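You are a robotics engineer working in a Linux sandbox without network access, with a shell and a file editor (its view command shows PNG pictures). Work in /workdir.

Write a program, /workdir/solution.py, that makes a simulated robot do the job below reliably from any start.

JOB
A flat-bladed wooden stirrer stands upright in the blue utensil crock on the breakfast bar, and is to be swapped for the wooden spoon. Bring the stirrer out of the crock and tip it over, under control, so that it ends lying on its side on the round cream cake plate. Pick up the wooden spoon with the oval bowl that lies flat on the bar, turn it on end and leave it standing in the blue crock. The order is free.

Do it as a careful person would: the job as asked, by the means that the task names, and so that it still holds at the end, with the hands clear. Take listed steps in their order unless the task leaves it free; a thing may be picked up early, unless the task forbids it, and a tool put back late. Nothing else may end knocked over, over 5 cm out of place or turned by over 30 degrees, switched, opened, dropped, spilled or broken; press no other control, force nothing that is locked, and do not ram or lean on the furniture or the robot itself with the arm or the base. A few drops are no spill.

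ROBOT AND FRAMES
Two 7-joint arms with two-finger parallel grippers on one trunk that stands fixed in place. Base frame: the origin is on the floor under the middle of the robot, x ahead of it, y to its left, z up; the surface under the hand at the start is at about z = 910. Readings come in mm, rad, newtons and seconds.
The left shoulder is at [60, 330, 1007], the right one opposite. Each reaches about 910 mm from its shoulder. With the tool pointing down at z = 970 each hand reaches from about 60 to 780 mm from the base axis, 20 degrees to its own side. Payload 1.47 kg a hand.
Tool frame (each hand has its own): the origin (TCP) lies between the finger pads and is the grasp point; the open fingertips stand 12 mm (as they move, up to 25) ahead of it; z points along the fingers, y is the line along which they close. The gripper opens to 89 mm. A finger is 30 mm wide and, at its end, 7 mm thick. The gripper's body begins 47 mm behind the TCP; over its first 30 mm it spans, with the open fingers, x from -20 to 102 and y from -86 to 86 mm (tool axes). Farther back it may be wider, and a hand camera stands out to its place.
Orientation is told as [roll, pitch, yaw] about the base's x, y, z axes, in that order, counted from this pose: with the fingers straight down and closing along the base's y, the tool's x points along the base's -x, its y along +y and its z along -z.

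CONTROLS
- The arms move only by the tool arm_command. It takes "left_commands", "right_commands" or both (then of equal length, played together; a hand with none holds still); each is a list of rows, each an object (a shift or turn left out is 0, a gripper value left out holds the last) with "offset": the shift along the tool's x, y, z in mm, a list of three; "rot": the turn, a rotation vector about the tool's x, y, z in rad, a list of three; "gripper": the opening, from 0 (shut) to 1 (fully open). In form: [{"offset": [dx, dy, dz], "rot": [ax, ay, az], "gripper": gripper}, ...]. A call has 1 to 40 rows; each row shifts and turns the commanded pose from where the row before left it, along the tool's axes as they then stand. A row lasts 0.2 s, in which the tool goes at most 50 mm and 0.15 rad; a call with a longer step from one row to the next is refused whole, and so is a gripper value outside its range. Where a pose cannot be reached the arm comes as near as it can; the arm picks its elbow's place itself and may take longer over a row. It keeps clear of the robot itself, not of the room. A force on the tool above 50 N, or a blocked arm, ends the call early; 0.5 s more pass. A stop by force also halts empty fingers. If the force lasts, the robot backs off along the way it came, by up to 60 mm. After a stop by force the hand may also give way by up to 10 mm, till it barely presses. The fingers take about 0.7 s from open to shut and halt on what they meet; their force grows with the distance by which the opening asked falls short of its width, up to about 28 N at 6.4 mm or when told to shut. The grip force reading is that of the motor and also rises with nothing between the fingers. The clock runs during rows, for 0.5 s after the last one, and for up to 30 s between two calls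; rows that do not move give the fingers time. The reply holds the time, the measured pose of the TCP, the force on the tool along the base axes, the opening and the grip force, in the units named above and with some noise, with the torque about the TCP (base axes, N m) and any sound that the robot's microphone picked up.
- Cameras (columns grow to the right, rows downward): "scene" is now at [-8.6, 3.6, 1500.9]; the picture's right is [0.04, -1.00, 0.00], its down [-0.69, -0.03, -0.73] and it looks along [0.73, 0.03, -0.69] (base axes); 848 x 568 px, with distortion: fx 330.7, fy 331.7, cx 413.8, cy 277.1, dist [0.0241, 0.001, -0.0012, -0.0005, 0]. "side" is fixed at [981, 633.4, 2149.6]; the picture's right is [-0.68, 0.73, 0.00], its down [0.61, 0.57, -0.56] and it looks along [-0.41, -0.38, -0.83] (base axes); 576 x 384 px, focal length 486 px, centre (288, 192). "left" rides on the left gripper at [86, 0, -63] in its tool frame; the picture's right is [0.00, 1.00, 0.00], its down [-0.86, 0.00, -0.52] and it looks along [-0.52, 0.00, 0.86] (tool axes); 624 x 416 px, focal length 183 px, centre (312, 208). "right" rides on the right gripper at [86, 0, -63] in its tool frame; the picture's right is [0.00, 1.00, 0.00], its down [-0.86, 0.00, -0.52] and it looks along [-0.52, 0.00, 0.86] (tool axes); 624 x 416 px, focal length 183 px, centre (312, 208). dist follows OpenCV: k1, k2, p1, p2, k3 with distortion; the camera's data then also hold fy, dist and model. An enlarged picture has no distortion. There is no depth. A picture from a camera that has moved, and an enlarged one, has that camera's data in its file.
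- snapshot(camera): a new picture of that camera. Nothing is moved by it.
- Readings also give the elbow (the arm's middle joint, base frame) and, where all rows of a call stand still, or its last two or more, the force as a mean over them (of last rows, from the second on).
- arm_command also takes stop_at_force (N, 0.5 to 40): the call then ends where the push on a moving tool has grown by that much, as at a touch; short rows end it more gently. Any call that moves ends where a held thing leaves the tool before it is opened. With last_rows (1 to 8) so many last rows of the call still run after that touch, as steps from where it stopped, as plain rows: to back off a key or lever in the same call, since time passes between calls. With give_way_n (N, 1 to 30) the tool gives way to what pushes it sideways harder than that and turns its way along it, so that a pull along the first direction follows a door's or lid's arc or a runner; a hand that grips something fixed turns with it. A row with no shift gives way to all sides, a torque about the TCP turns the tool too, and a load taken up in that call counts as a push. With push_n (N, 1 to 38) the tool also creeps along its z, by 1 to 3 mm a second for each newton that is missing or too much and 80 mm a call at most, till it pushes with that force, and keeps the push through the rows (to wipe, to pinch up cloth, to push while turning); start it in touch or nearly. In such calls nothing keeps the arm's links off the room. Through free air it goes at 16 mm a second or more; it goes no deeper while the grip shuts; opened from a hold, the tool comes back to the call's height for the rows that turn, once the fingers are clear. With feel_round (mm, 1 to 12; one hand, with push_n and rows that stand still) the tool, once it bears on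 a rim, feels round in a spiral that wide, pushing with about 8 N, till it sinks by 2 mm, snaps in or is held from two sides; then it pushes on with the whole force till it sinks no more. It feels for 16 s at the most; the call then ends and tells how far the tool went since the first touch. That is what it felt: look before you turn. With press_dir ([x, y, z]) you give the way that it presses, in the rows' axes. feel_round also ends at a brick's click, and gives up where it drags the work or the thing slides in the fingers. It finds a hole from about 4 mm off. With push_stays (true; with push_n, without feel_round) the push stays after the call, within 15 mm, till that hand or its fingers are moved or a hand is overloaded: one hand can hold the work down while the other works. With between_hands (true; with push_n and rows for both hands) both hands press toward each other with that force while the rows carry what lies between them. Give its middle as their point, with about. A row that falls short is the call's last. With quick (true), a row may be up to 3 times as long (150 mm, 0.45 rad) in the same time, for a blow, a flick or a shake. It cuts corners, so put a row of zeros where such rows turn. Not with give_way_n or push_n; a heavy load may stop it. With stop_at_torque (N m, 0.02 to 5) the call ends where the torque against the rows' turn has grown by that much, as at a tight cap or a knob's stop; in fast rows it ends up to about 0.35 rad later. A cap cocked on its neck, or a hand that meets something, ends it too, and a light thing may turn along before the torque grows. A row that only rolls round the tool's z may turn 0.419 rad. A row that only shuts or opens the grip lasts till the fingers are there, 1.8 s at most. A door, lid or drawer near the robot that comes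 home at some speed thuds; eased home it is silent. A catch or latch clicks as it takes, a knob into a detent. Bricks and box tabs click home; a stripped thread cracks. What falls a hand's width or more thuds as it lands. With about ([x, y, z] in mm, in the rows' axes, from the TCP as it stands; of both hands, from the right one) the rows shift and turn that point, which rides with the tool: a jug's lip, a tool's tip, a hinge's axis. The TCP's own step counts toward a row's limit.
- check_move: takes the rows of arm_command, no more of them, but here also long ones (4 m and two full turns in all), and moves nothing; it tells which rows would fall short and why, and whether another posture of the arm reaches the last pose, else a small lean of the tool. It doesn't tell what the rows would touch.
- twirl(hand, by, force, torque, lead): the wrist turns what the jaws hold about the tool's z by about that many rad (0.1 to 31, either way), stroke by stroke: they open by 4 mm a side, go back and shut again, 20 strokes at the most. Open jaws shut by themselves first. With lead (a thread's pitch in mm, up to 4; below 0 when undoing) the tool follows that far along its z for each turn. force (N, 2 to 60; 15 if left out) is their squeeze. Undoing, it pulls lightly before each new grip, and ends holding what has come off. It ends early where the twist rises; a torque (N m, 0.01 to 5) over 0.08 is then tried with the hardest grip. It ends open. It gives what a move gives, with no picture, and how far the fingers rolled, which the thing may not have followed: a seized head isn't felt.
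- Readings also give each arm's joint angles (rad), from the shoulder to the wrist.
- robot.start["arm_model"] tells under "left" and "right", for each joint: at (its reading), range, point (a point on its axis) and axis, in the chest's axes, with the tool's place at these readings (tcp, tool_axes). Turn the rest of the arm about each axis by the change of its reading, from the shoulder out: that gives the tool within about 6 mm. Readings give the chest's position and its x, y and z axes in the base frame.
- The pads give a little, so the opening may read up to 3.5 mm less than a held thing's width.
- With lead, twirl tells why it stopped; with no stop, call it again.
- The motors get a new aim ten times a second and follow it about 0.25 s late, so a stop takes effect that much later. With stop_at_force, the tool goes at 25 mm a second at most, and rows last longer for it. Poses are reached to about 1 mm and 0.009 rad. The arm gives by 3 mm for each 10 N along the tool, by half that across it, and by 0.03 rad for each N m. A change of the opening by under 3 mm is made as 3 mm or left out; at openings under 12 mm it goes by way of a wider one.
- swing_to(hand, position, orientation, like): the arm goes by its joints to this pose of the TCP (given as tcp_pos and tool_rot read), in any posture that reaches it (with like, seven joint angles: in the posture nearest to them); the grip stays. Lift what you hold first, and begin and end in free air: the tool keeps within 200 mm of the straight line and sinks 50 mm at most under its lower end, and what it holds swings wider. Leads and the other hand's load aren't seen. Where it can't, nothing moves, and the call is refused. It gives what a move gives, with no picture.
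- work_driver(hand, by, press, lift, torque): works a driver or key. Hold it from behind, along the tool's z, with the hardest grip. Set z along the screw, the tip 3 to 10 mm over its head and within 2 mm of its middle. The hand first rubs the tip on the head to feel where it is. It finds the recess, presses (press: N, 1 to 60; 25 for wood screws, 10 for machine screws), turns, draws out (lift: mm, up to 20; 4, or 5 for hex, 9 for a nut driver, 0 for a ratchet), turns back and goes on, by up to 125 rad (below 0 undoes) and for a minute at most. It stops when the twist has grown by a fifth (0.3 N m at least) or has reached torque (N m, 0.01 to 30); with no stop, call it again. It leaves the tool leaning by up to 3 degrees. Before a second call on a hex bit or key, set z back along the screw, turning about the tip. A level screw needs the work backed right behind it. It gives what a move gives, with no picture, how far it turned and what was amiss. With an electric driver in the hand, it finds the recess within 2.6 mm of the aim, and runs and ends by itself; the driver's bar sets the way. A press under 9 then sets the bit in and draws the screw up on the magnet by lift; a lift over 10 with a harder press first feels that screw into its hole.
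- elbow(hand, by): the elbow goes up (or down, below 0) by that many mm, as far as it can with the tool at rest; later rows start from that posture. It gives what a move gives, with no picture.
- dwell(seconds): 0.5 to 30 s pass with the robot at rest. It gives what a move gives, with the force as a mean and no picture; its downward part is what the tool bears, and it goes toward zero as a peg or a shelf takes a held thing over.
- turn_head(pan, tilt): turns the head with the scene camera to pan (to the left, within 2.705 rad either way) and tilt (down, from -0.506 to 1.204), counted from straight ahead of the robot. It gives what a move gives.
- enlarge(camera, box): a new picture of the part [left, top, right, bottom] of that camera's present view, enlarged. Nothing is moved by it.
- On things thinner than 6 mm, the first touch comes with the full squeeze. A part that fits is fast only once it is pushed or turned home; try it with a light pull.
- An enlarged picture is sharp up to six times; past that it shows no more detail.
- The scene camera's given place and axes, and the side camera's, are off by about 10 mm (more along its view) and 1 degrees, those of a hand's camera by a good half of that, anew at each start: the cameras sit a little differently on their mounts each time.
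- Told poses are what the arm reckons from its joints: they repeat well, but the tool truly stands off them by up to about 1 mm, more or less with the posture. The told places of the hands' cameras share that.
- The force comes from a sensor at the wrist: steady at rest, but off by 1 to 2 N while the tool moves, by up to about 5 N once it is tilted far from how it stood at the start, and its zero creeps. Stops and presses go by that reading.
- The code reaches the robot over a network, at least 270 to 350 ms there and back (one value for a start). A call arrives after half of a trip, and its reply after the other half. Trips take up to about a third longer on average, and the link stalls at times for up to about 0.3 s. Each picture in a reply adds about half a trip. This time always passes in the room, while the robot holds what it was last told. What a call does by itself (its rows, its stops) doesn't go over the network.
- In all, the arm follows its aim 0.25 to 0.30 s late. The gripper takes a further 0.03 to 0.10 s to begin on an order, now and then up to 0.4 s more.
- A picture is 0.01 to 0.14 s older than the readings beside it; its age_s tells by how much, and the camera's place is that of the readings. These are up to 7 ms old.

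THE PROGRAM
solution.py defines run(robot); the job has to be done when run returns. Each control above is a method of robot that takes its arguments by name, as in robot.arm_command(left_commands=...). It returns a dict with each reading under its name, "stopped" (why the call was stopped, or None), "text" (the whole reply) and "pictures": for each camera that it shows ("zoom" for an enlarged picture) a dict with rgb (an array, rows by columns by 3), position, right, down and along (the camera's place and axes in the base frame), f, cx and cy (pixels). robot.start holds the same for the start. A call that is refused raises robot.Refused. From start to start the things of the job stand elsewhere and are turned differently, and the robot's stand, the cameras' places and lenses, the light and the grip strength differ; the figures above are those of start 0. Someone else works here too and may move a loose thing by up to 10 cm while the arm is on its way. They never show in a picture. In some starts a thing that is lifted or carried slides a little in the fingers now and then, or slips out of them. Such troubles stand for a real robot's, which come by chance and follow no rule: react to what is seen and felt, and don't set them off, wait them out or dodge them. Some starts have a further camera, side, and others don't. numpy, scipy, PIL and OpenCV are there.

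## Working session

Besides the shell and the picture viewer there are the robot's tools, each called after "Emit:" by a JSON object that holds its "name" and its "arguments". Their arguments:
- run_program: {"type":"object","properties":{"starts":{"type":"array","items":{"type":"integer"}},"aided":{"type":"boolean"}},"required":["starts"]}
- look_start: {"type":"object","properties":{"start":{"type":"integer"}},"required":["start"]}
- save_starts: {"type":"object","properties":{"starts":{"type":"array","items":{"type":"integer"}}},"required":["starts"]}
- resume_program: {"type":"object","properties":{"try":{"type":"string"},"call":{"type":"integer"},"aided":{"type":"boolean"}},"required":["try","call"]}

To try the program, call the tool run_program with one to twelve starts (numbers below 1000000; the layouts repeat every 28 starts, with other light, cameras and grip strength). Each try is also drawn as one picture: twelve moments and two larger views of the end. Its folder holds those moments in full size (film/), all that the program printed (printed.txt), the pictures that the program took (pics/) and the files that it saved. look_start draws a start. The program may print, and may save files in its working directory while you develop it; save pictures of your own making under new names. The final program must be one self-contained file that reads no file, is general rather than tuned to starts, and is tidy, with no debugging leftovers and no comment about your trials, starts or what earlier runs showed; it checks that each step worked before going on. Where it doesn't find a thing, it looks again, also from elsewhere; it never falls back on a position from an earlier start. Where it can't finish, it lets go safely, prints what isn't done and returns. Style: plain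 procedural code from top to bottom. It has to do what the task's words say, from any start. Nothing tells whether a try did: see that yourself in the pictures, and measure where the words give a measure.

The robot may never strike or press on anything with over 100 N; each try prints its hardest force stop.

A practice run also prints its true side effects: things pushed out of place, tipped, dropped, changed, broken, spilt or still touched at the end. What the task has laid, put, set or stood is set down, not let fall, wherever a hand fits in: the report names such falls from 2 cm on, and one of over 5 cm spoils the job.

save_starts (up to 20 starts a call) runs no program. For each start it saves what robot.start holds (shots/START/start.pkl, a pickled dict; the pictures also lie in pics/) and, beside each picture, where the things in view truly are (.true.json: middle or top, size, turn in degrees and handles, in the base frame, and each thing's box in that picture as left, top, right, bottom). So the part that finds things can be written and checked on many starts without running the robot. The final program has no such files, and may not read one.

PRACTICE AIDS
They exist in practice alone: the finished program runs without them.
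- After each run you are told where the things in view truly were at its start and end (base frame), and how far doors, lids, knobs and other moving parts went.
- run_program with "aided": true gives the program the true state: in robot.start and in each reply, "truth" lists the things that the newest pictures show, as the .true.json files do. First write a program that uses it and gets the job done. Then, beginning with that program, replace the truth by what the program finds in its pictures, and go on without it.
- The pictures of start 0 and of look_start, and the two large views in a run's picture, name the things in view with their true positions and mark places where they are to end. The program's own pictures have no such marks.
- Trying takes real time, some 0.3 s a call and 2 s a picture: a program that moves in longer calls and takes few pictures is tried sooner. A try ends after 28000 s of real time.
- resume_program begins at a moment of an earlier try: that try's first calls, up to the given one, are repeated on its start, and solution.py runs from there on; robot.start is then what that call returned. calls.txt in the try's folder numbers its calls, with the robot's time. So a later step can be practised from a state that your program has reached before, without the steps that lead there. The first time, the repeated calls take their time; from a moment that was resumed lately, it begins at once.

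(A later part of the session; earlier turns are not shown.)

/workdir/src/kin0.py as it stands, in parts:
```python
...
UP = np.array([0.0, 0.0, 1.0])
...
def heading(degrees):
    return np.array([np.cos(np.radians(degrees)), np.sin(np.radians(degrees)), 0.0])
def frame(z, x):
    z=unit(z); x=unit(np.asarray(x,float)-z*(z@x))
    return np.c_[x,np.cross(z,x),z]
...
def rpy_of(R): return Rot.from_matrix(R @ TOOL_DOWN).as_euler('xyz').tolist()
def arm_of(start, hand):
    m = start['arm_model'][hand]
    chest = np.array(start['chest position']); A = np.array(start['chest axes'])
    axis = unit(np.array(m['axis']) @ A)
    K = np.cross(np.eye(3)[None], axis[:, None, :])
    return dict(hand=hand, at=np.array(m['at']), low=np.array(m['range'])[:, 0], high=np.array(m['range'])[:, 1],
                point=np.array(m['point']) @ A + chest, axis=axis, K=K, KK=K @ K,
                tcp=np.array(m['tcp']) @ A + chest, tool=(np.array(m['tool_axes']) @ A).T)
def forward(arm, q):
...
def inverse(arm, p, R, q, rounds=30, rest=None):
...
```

View /workdir/v/a.png

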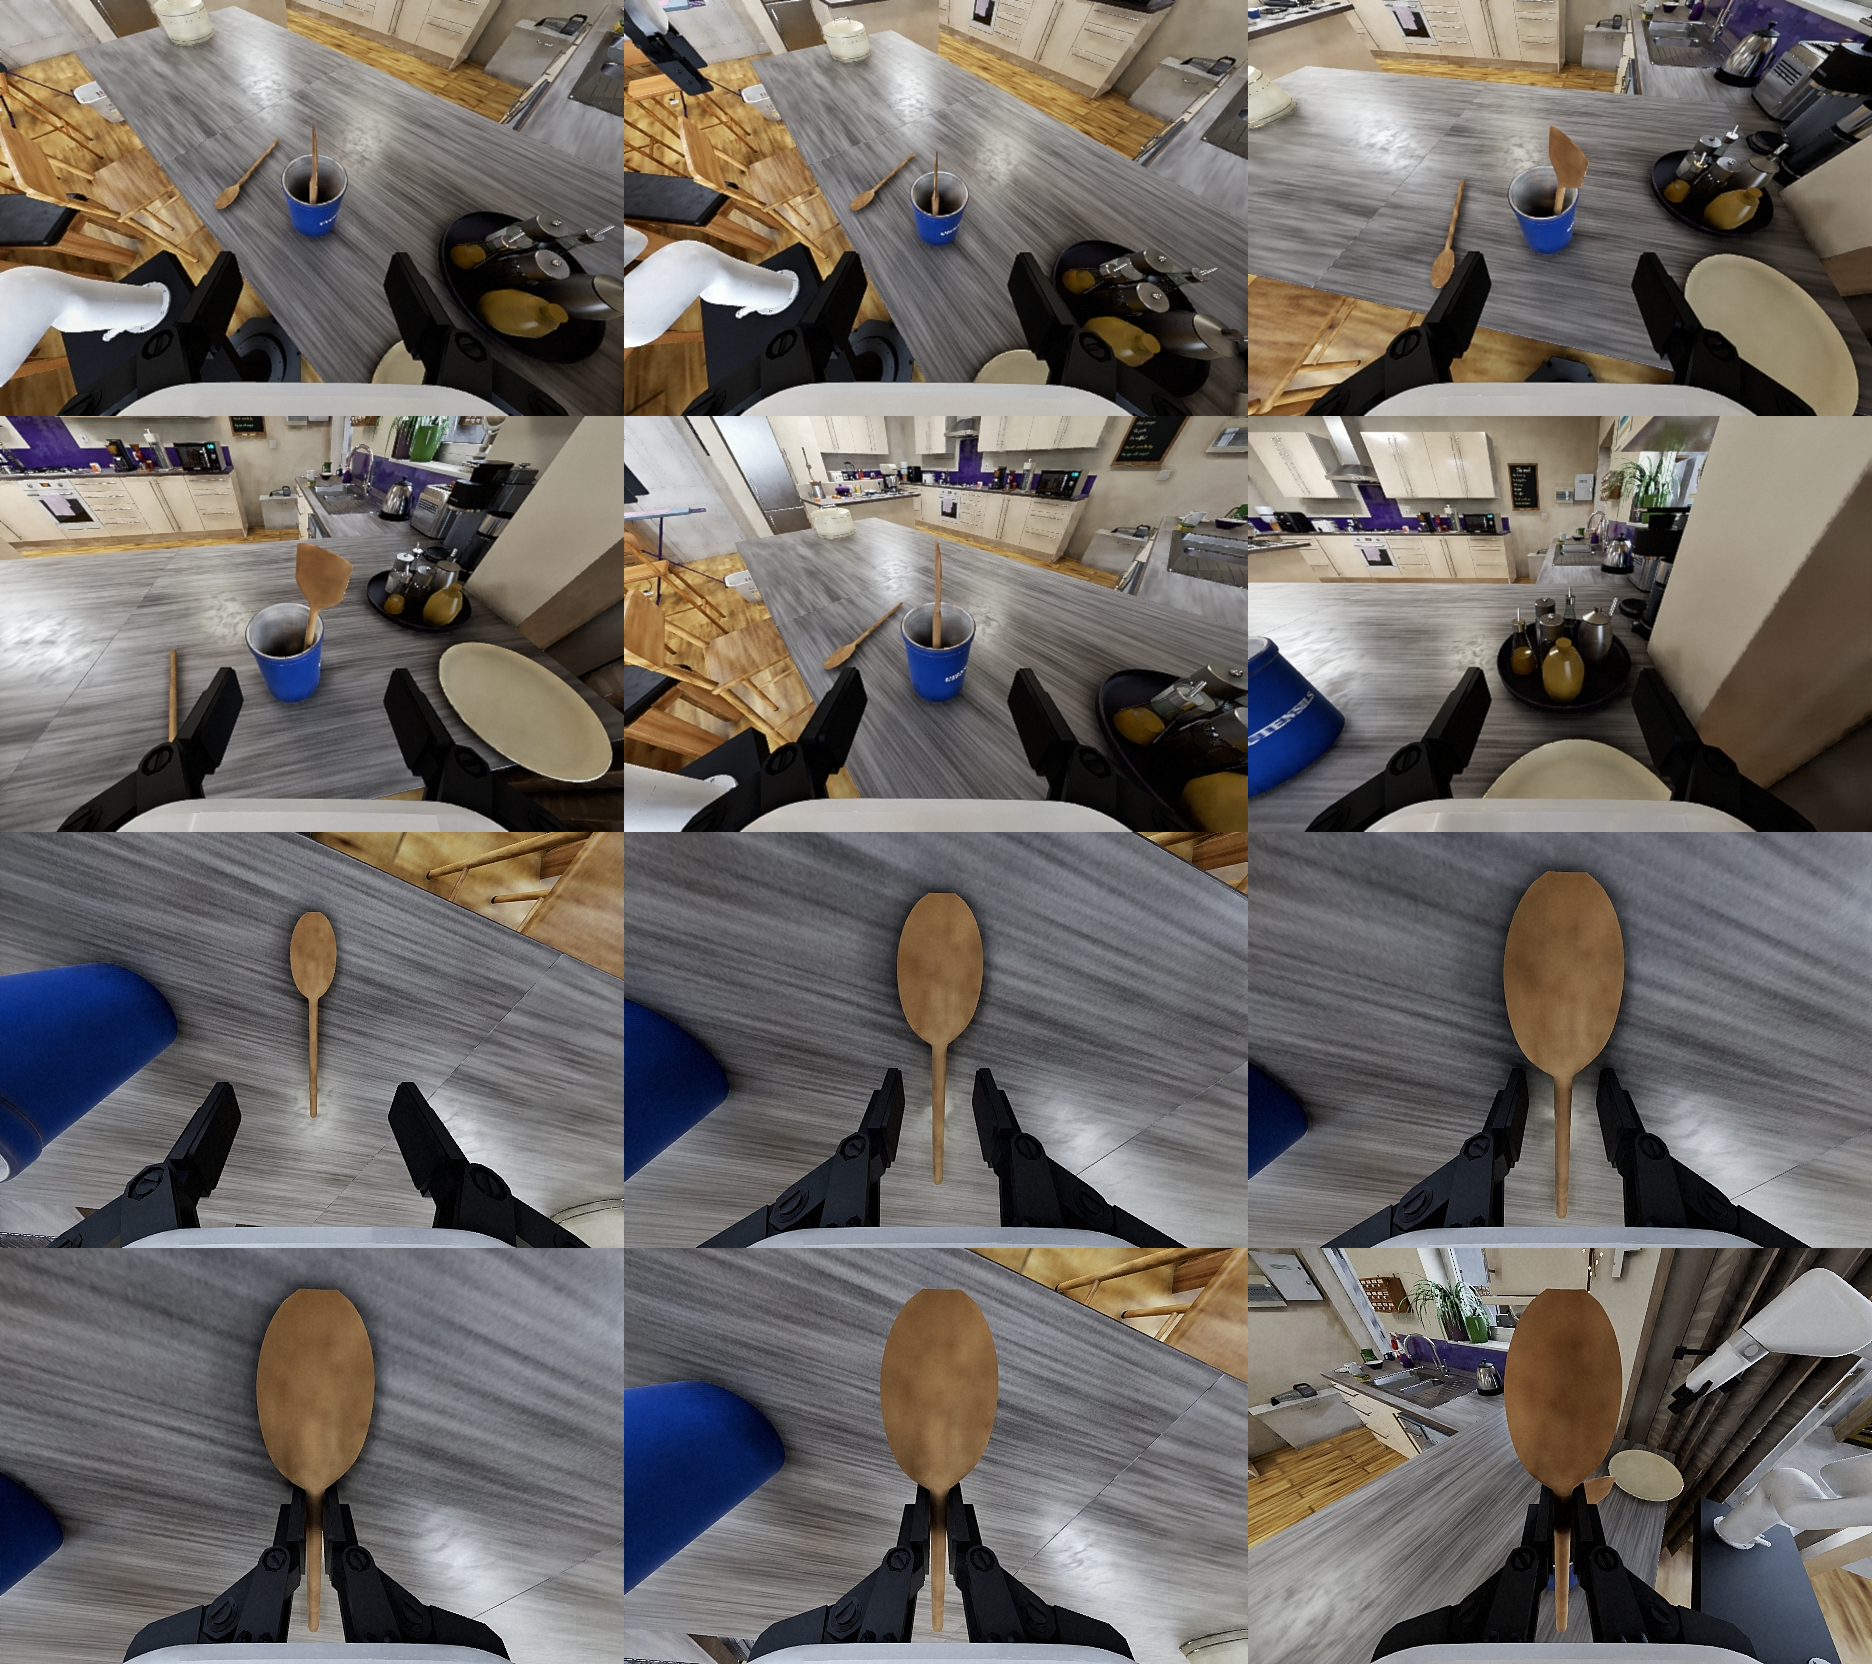

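View /workdir/v/m9.png

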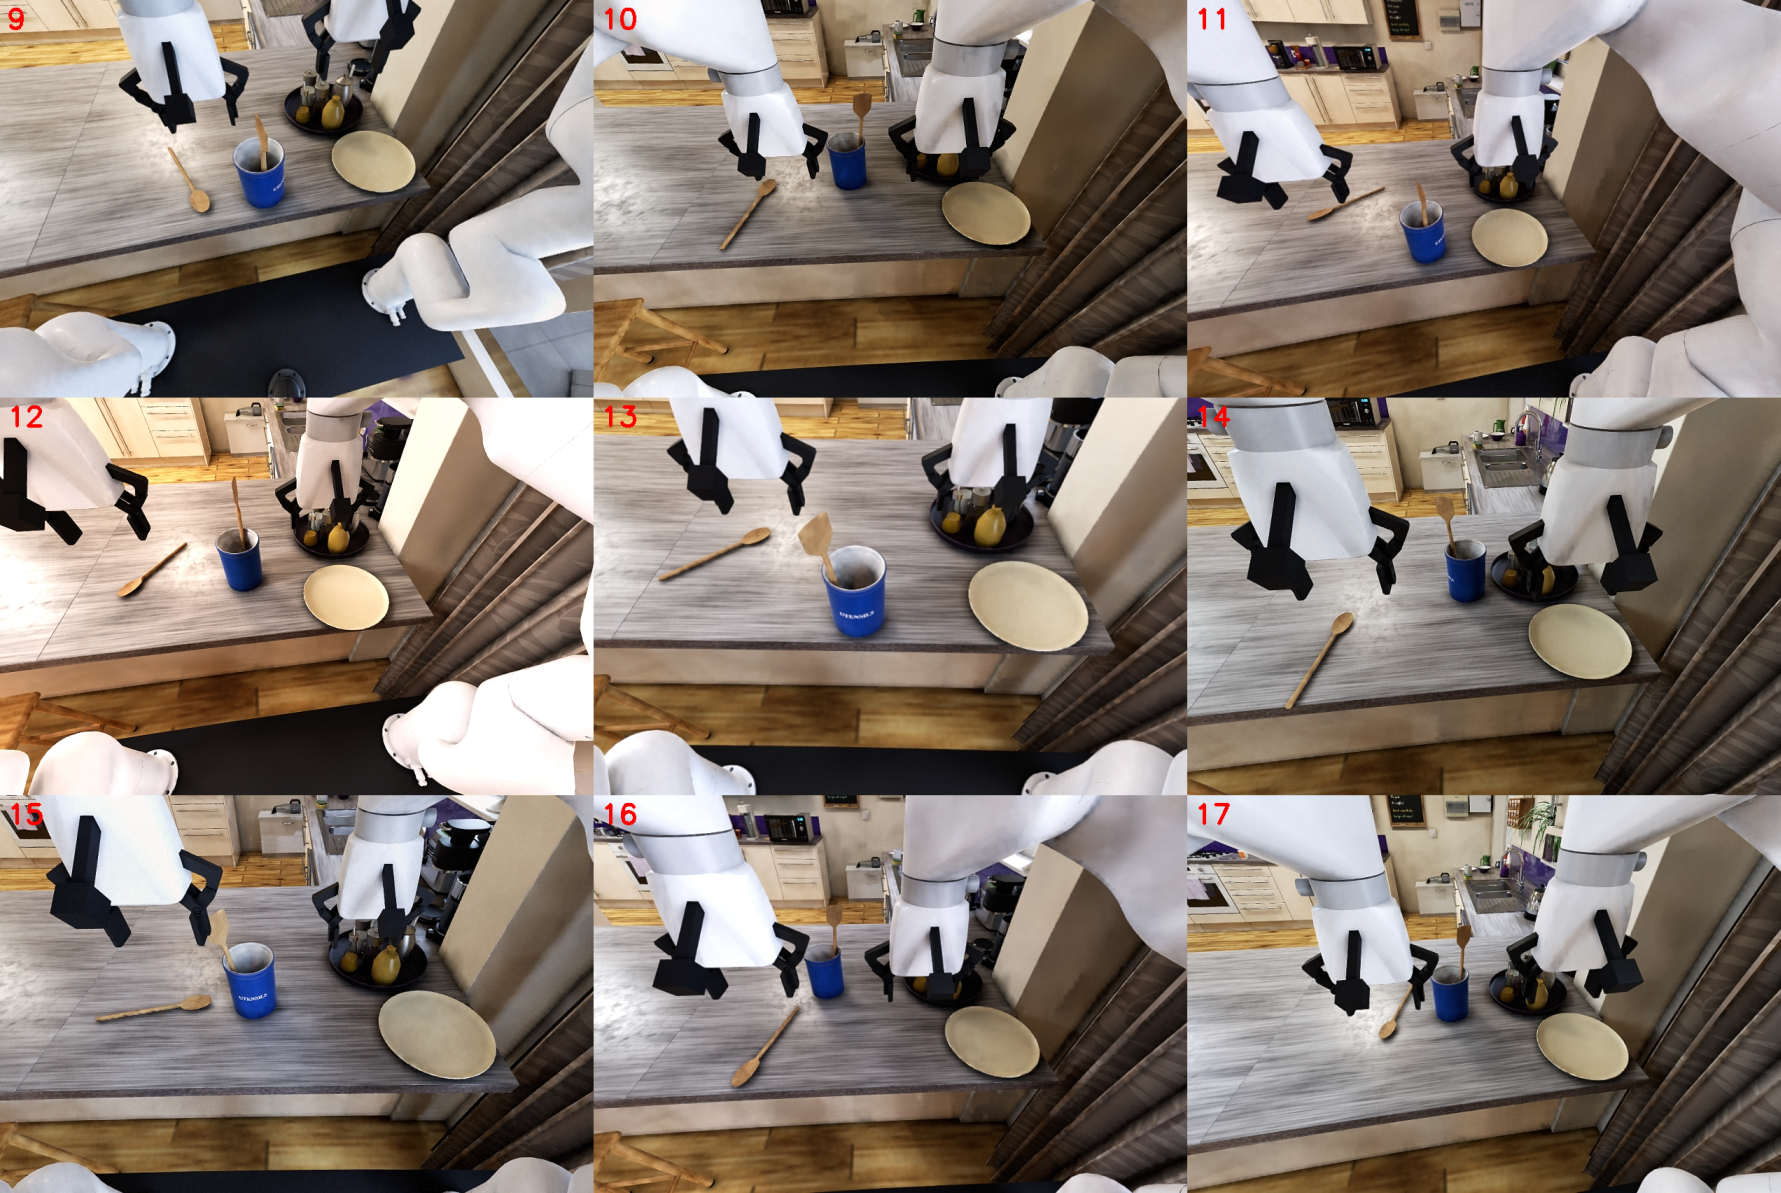

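```bash
cd /workdir; cat > src/exp4.py <<'EOF'
import pickle, time, warnings
warnings.simplefilter('ignore')
def run(robot):
    np.set_printoptions(precision=2,suppress=True,linewidth=200)
    now=dict(robot.start)
    arms={h:arm_of(robot.start,h) for h in ('left','right')}
    def tool(az,down): return frame(heading(az)*np.cos(np.radians(down))-UP*np.sin(np.radians(down)),UP+0.01*heading(az))
    def go(h,q1,step):
        q0=np.array(now[h+'_joint angles']); n=int(np.ceil(np.abs(q1-q0).max()/step)); print('GO',h,step,q1)
        for i in range(1,n+1):
            q=q0+(q1-q0)*i/n; p,R,_,_=forward(arms[h],q); t=time.time(); t0=now['time']
            try: r=robot.swing_to(hand=h,position=p[0].tolist(),orientation=rpy_of(R[0]),like=q.tolist())
            except robot.Refused as e: print('refused',e); continue
            now.update(r); print(' ',np.array(r[h+'_joint angles'])-q,np.array(r[h+'_tcp_pos'])-p[0],r['stopped'],round(r['time']-t0,1),round(time.time()-t,1))
        print(now['text'][:200])
    def ik(h,p,R,rest):
        q,ok=inverse(arms[h],np.array(p,float),R,rest,60,np.array(rest)); print(ok); return q[0]
    r=robot.arm_command(left_commands=[dict(offset=[0,0,-25])]*2,right_commands=[dict(offset=[0,0,-45])]*2); now.update(r)
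    go('left',ik('left',[330,480,1280],tool(15,70),[-0.3,-0.2,0,1.5,0,1.2,0]),0.5)
    go('right',ik('right',[400,-280,1280],tool(10,60),[0.1,-0.2,0,1.5,0,1.2,0]),0.8)
    robot.turn_head(pan=0,tilt=0.8); robot.snapshot(camera='scene'); robot.snapshot(camera='side')
    go('left',ik('left',[600,300,1330],tool(-50,5),[-0.3,0,0,1.5,0,-0.3,0]),0.5)
    go('left',ik('left',[600,400,1330],tool(-80,5),[-0.3,0,0.3,1.5,1.5,1,-1.5]),0.5)
    go('left',ik('left',[500,450,1100],tool(90,90),[-0.3,0,0,1.5,0,1.2,1.5]),0.8)
    go('left',ik('left',[500,450,1100],tool(-90,90),[-0.3,0,0,1.5,0,1.2,-1.5]),1.2)
    go('left',ik('left',[600,300,1330],tool(-50,5),[-0.3,0,0,1.5,0,-0.3,0]),0.3)
    go('right',ik('right',[520,-100,1300],tool(70,15),[0.1,0,0,1.5,0,-0.2,0]),0.5)
    go('right',ik('right',[400,-250,1100],tool(130,90),[0.1,0,0,1.5,0,1.2,2]),0.5)
EOF
cat src/kin0.py src/exp4.py > solution.py
```

```text
(no output)
```

Emit:
{"name": "run_program", "arguments": {"starts": [0], "aided": true}}

```text
start 0: the program ran to its end; ended at 93 s after 57 calls; force stops 0; side effects: none; picture: runs/008_start0/film.png
truly, at the start (base frame, mm): wooden spatula middle [513.0, 110.0, 1068.0], turned -132.0 degrees; cake plate middle [427.0, -283.0, 919.0], turned -3.0 degrees; wooden spoon middle [520.0, 379.0, 918.0], turned -162.0 degrees; utensil crock middle [548.0, 142.0, 990.0], turned 2.0 degrees; honey pot middle [647.0, -264.0, 975.0], turned 180.0 degrees; oil cruet middle [716.0, -178.0, 985.0], turned 180.0 degrees; pepper grinder middle [725.0, -241.0, 979.0], turned 180.0 degrees
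truly, at the end (base frame, mm): wooden spatula middle [513.0, 110.0, 1068.0], turned -132.0 degrees; cake plate middle [427.0, -283.0, 919.0], turned -3.0 degrees; wooden spoon middle [520.0, 379.0, 918.0], turned -162.0 degrees; honey pot middle [647.0, -264.0, 975.0], turned 180.0 degrees; pepper grinder middle [725.0, -241.0, 979.0], turned 180.0 degrees; oil cruet middle [716.0, -178.0, 985.0], turned 180.0 degrees; utensil crock middle [548.0, 142.0, 990.0], turned 2.0 degrees; oil pourer middle [773.0, -350.0, 980.0], turned 136.0 degrees; cruet tray middle [750.0, -265.0, 923.0], turned 180.0 degrees; salt grinder middle [806.0, -222.0, 979.0], turned 180.0 degrees
1.4 2.0
  [-0.02  0.    0.02 -0.01 -0.    0.01  0.01] [0.09 0.07 0.01] None 1.4 2.0
  [-0.  0.  0. -0. -0. -0. -0.] [ 0.33 -0.43  0.38] None 1.4 2.4
  [ 0.02  0.   -0.02  0.    0.04  0.   -0.03] [ 0.28  0.17 -0.02] None 1.4 2.0
  [-0.01 -0.    0.03  0.02  0.08  0.   -0.09] [ 0.11  0.64 -0.24] None 1.4 2.0
  [-0.01 -0.01  0.01  0.01  0.01  0.01 -0.02] [ 0.01 -0.41  0.03] None 1.6 2.3
  [-0.01 -0.    0.02  0.01  0.02  0.01 -0.02] [0.13 0.08 0.1 ] None 1.4 2.5
  [-0.05 -0.    0.07 -0.   -0.02  0.01 -0.  ] [-0.1  -0.4   0.37] None 1.5 2.2
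  [-0.01 -0.    0.01 -0.   -0.    0.    0.  ] [ 0.77 -0.29 -0.7 ] None 2.2 3.0
  [-0.02  0.    0.03 -0.01 -0.01  0.    0.01] [ 0.7  0.2 -0.1] None 2.2 3.5
time: 74.1
left_tcp_pos: [600.7, 300.2, 1329.9]
left_tool_rot: [0.038, 1.484, 2.304]
left_force: [-0.2, 0.0, -0.3]
left_wrist_torque: [-0.03, -0.02, 0.0]
left_opening: 88.8
left_grasp_force: 0.0
left_
[ True]
GO right 0.5 [ 1.54 -0.76 -0.92  2.03  0.39  0.57 -1.02]
  [ 0. -0. -0.  0. -0. -0.  0.] [-0.31 -0.17  0.31] None 1.6 2.5
  [-0.5   0.04  0.31 -0.04 -0.06  0.26  0.26] [-36.87 -49.37 -10.96] stopped (right hand): the arm was blocked (forearm on something outside); the commanded pose is now the measured one 2.1 3.1
  [-0.98  0.1   0.6  -0.08 -0.08  0.52  0.47] [ -77.  -110.    21.4] stopped (right hand): the arm was blocked (forearm on something outside); the commanded pose is now the measured one 2.2 3.7
time: 80.0
left_tcp_pos: [599.9, 299.2, 1330.2]
left_tool_rot: [0.036, 1.483, 2.302]
left_force: [0.0, -0.4, -0.7]
left_wrist_torque: [-0.07, -0.06, 0.03]
left_opening: 88.8
left_grasp_force: 0.1
left
[False]
GO right 0.5 [-1.58 -1.25  0.79  1.97  0.89  2.09  2.95]
  [-0.01 -0.    0.   -0.    0.    0.   -0.  ] [-0.54 -0.24 -0.07] None 1.5 2.3
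  [ 0. -0. -0.  0.  0. -0.  0.] [-0.59  0.    0.37] None 1.6 2.3
  [ 0.01  0.   -0.   -0.   -0.01  0.    0.01] [-0.15  0.16  0.51] None 1.6 2.7
  [ 0.02  0.   -0.01  0.   -0.02 -0.01  0.01] [ 0.03 -0.3   0.19] None 1.6 2.1
  [ 0.03  0.   -0.    0.   -0.02 -0.02  0.02] [-0.38  0.14  0.13] None 1.5 2.2
  [ 0.04  0.02 -0.    0.01 -0.02 -0.02  0.02] [-0.07 -0.32 -0.1 ] None 1.6 2.2
  [ 0.12  0.08  0.02  0.02 -0.07 -0.09  0.08] [-0.24  0.02 -0.15] None 1.6 2.7
  [ 0.03  0.03  0.01  0.   -0.02 -0.03  0.03] [ 0.43  0.5  -0.08] None 1.5 2.1
time: 92.5
left_tcp_pos: [600.3, 299.4, 1330.0]
left_tool_rot: [0.04, 1.484, 2.307]
left_force: [0.0, 0.1, 0.0]
left_wrist_torque: [0.0, 0.02, -0.02]
left_opening: 88.8
left_grasp_force: 0.1
left_join
```

```bash
cd /workdir; grep -v -E '^(left_|time|left$)' runs/008_start0/printed.txt; ls runs/008_start0/pics
```

```text
[ True]
GO left 0.5 [-0.32 -0.62 -0.13  1.77 -0.02  1.65 -0.18]
  [-0.01  0.    0.01 -0.    0.   -0.    0.  ] [-0.84 -0.15  0.41] None 1.6 2.3
  [ 0.  0. -0. -0.  0.  0.  0.] [-0.14 -0.14 -0.46] None 1.6 2.5
  [-0.    0.01  0.   -0.01  0.    0.01  0.  ] [ 0.26 -0.69 -0.  ] None 1.6 2.1
  [ 0.01  0.   -0.   -0.   -0.    0.    0.  ] [-0.34  0.15 -0.27] None 1.6 3.2
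  [-0.01 -0.   -0.    0.    0.   -0.   -0.  ] [-0.4  0.3  0.3] None 1.6 2.2
[ True]
GO right 0.8 [ 0.13 -0.68 -0.    1.91  0.02  1.39 -0.04]
  [-0.02 -0.    0.01  0.    0.   -0.   -0.  ] [ 0.01 -0.16  0.27] None 1.8 2.6
  [ 0.03 -0.01 -0.02  0.   -0.01 -0.    0.01] [-0.29  0.06 -0.69] None 1.8 3.2
  [-0.01 -0.01  0.    0.    0.01 -0.01 -0.01] [-0.27 -0.28 -0.27] None 1.7 2.4
  [-0.01 -0.    0.    0.    0.    0.   -0.01] [-0.4 -0.1  0.4] None 1.8 2.6
[ True]
GO left 0.5 [-0.26  0.35 -0.26  1.2  -1.58 -1.38  1.63]
  [-0.  0.  0. -0.  0.  0.  0.] [ 0.07  0.25 -0.36] None 3.9 2.5
  [-0.    0.01  0.   -0.01 -0.    0.01  0.  ] [ 0.58 -0.48 -0.35] None 1.6 2.2
  [-0.08  0.    0.07  0.    0.05 -0.01 -0.03] [-0.42  0.62  0.29] None 1.5 2.3
  [-0.04 -0.    0.05  0.01  0.06  0.   -0.06] [-0.67 -0.33  0.47] None 1.6 2.8
  [-0.08 -0.01  0.09  0.02  0.02  0.01 -0.04] [-0.34 -0.28 -0.43] None 1.5 2.4
  [-0.   -0.01  0.01  0.01  0.01  0.01 -0.01] [-0.48 -0.15  0.47] None 1.6 2.4
  [-0.03 -0.01  0.05  0.01 -0.01  0.02 -0.01] [-0.5 -0.1  0.5] None 1.6 2.4
le
[ True]
GO left 0.5 [-0.75  0.49  0.23  1.01  1.4   1.96 -1.51]
  [ 0.04  0.01 -0.06 -0.02  0.01 -0.01  0.02] [-0.44 -0.15  0.46] None 1.6 2.9
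  [-0.01  0.01  0.01 -0.01 -0.02 -0.    0.02] [-0.21  0.59  0.3 ] None 1.8 2.7
  [ 0.01 -0.   -0.01  0.   -0.    0.    0.  ] [-0.45 -0.24  0.4 ] None 1.6 2.5
  [ 0.01 -0.   -0.01  0.   -0.   -0.01  0.  ] [ 0.32 -0.28  0.44] None 1.6 2.6
  [-0. -0.  0.  0. -0. -0.  0.] [0.14 0.06 0.01] None 1.6 2.8
  [-0.01 -0.    0.02  0.01 -0.01 -0.01  0.  ] [-0.35 -0.17 -0.33] None 1.8 2.5
  [-0.01 -0.    0.01 -0.   -0.01 -0.    0.  ] [-0.3  0.2  0.2] None 1.5 2.3
[ True]
GO left 0.8 [-0.28 -0.07  0.01  1.74  0.    1.47  1.3 ]
  [ 0.03  0.   -0.05 -0.01  0.02  0.01 -0.  ] [ 0.36  0.59 -0.59] None 1.9 2.7
  [ 0.06  0.   -0.07 -0.01  0.01  0.01 -0.  ] [-0.17  0.36  0.26] None 1.9 3.1
  [ 0.04 -0.   -0.05  0.    0.   -0.    0.  ] [-0.06  0.14 -0.46] None 1.9 2.6
  [-0.04  0.01  0.03 -0.01  0.    0.01 -0.  ] [ 0.6 -0.4 -0.6] None 1.8 2.5
[ True]
GO left 1.2 [-0.27 -0.07  0.01  1.74  0.    1.47 -1.84]
  [ 0.02 -0.   -0.02  0.   -0.   -0.    0.  ] [ 0.24 -0.34  0.21] None 2.3 3.7
  [ 0.05 -0.   -0.04 -0.   -0.   -0.    0.  ] [ 0.39 -0.52  0.1 ] None 2.2 3.1
  [ 0.07 -0.   -0.07 -0.   -0.   -0.   -0.  ] [ 0.   0.5 -0.1] None 2.3 3.1
[ True]
GO left 0.3 [-0.26  0.35 -0.26  1.2  -1.58 -1.38  1.63]
  [-0.01  0.    0.01 -0.01  0.    0.   -0.  ] [-0.08  0.61  0.02] None 1.4 2.6
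  [-0.02  0.    0.02 -0.   -0.01  0.01  0.01] [-0.19 -0.09  0.08] None 1.4 2.0
  [-0.02  0.    0.02 -0.   -0.    0.01 -0.  ] [-0.   -0.11 -0.03] None 1.4 2.0
  [-0.02  0.    0.02 -0.01 -0.    0.01  0.01] [0.09 0.07 0.01] None 1.4 2.0
  [-0.  0.  0. -0. -0. -0. -0.] [ 0.33 -0.43  0.38] None 1.4 2.4
  [ 0.02  0.   -0.02  0.    0.04  0.   -0.03] [ 0.28  0.17 -0.02] None 1.4 2.0
  [-0.01 -0.    0.03  0.02  0.08  0.   -0.09] [ 0.11  0.64 -0.24] None 1.4 2.0
  [-0.01 -0.01  0.01  0.01  0.01  0.01 -0.02] [ 0.01 -0.41  0.03] None 1.6 2.3
  [-0.01 -0.    0.02  0.01  0.02  0.01 -0.02] [0.13 0.08 0.1 ] None 1.4 2.5
  [-0.05 -0.    0.07 -0.   -0.02  0.01 -0.  ] [-0.1  -0.4   0.37] None 1.5 2.2
  [-0.01 -0.    0.01 -0.   -0.    0.    0.  ] [ 0.77 -0.29 -0.7 ] None 2.2 3.0
  [-0.02  0.    0.03 -0.01 -0.01  0.    0.01] [ 0.7  0.2 -0.1] None 2.2 3.5
[ True]
GO right 0.5 [ 1.54 -0.76 -0.92  2.03  0.39  0.57 -1.02]
  [ 0. -0. -0.  0. -0. -0.  0.] [-0.31 -0.17  0.31] None 1.6 2.5
  [-0.5   0.04  0.31 -0.04 -0.06  0.26  0.26] [-36.87 -49.37 -10.96] stopped (right hand): the arm was blocked (forearm on something outside); the commanded pose is now the measured one 2.1 3.1
  [-0.98  0.1   0.6  -0.08 -0.08  0.52  0.47] [ -77.  -110.    21.4] stopped (right hand): the arm was blocked (forearm on something outside); the commanded pose is now the measured one 2.2 3.7
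[False]
GO right 0.5 [-1.58 -1.25  0.79  1.97  0.89  2.09  2.95]
  [-0.01 -0.    0.   -0.    0.    0.   -0.  ] [-0.54 -0.24 -0.07] None 1.5 2.3
  [ 0. -0. -0.  0.  0. -0.  0.] [-0.59  0.    0.37] None 1.6 2.3
  [ 0.01  0.   -0.   -0.   -0.01  0.    0.01] [-0.15  0.16  0.51] None 1.6 2.7
  [ 0.02  0.   -0.01  0.   -0.02 -0.01  0.01] [ 0.03 -0.3   0.19] None 1.6 2.1
  [ 0.03  0.   -0.    0.   -0.02 -0.02  0.02] [-0.38  0.14  0.13] None 1.5 2.2
  [ 0.04  0.02 -0.    0.01 -0.02 -0.02  0.02] [-0.07 -0.32 -0.1 ] None 1.6 2.2
  [ 0.12  0.08  0.02  0.02 -0.07 -0.09  0.08] [-0.24  0.02 -0.15] None 1.6 2.7
  [ 0.03  0.03  0.01  0.   -0.02 -0.03  0.03] [ 0.43  0.5  -0.08] None 1.5 2.1
000_left.json
000_left.png
000_right.json
000_right.png
000_scene.json
000_scene.png
000_side.json
000_side.png
015_scene.json
015_scene.png
016_side.json
016_side.png
```

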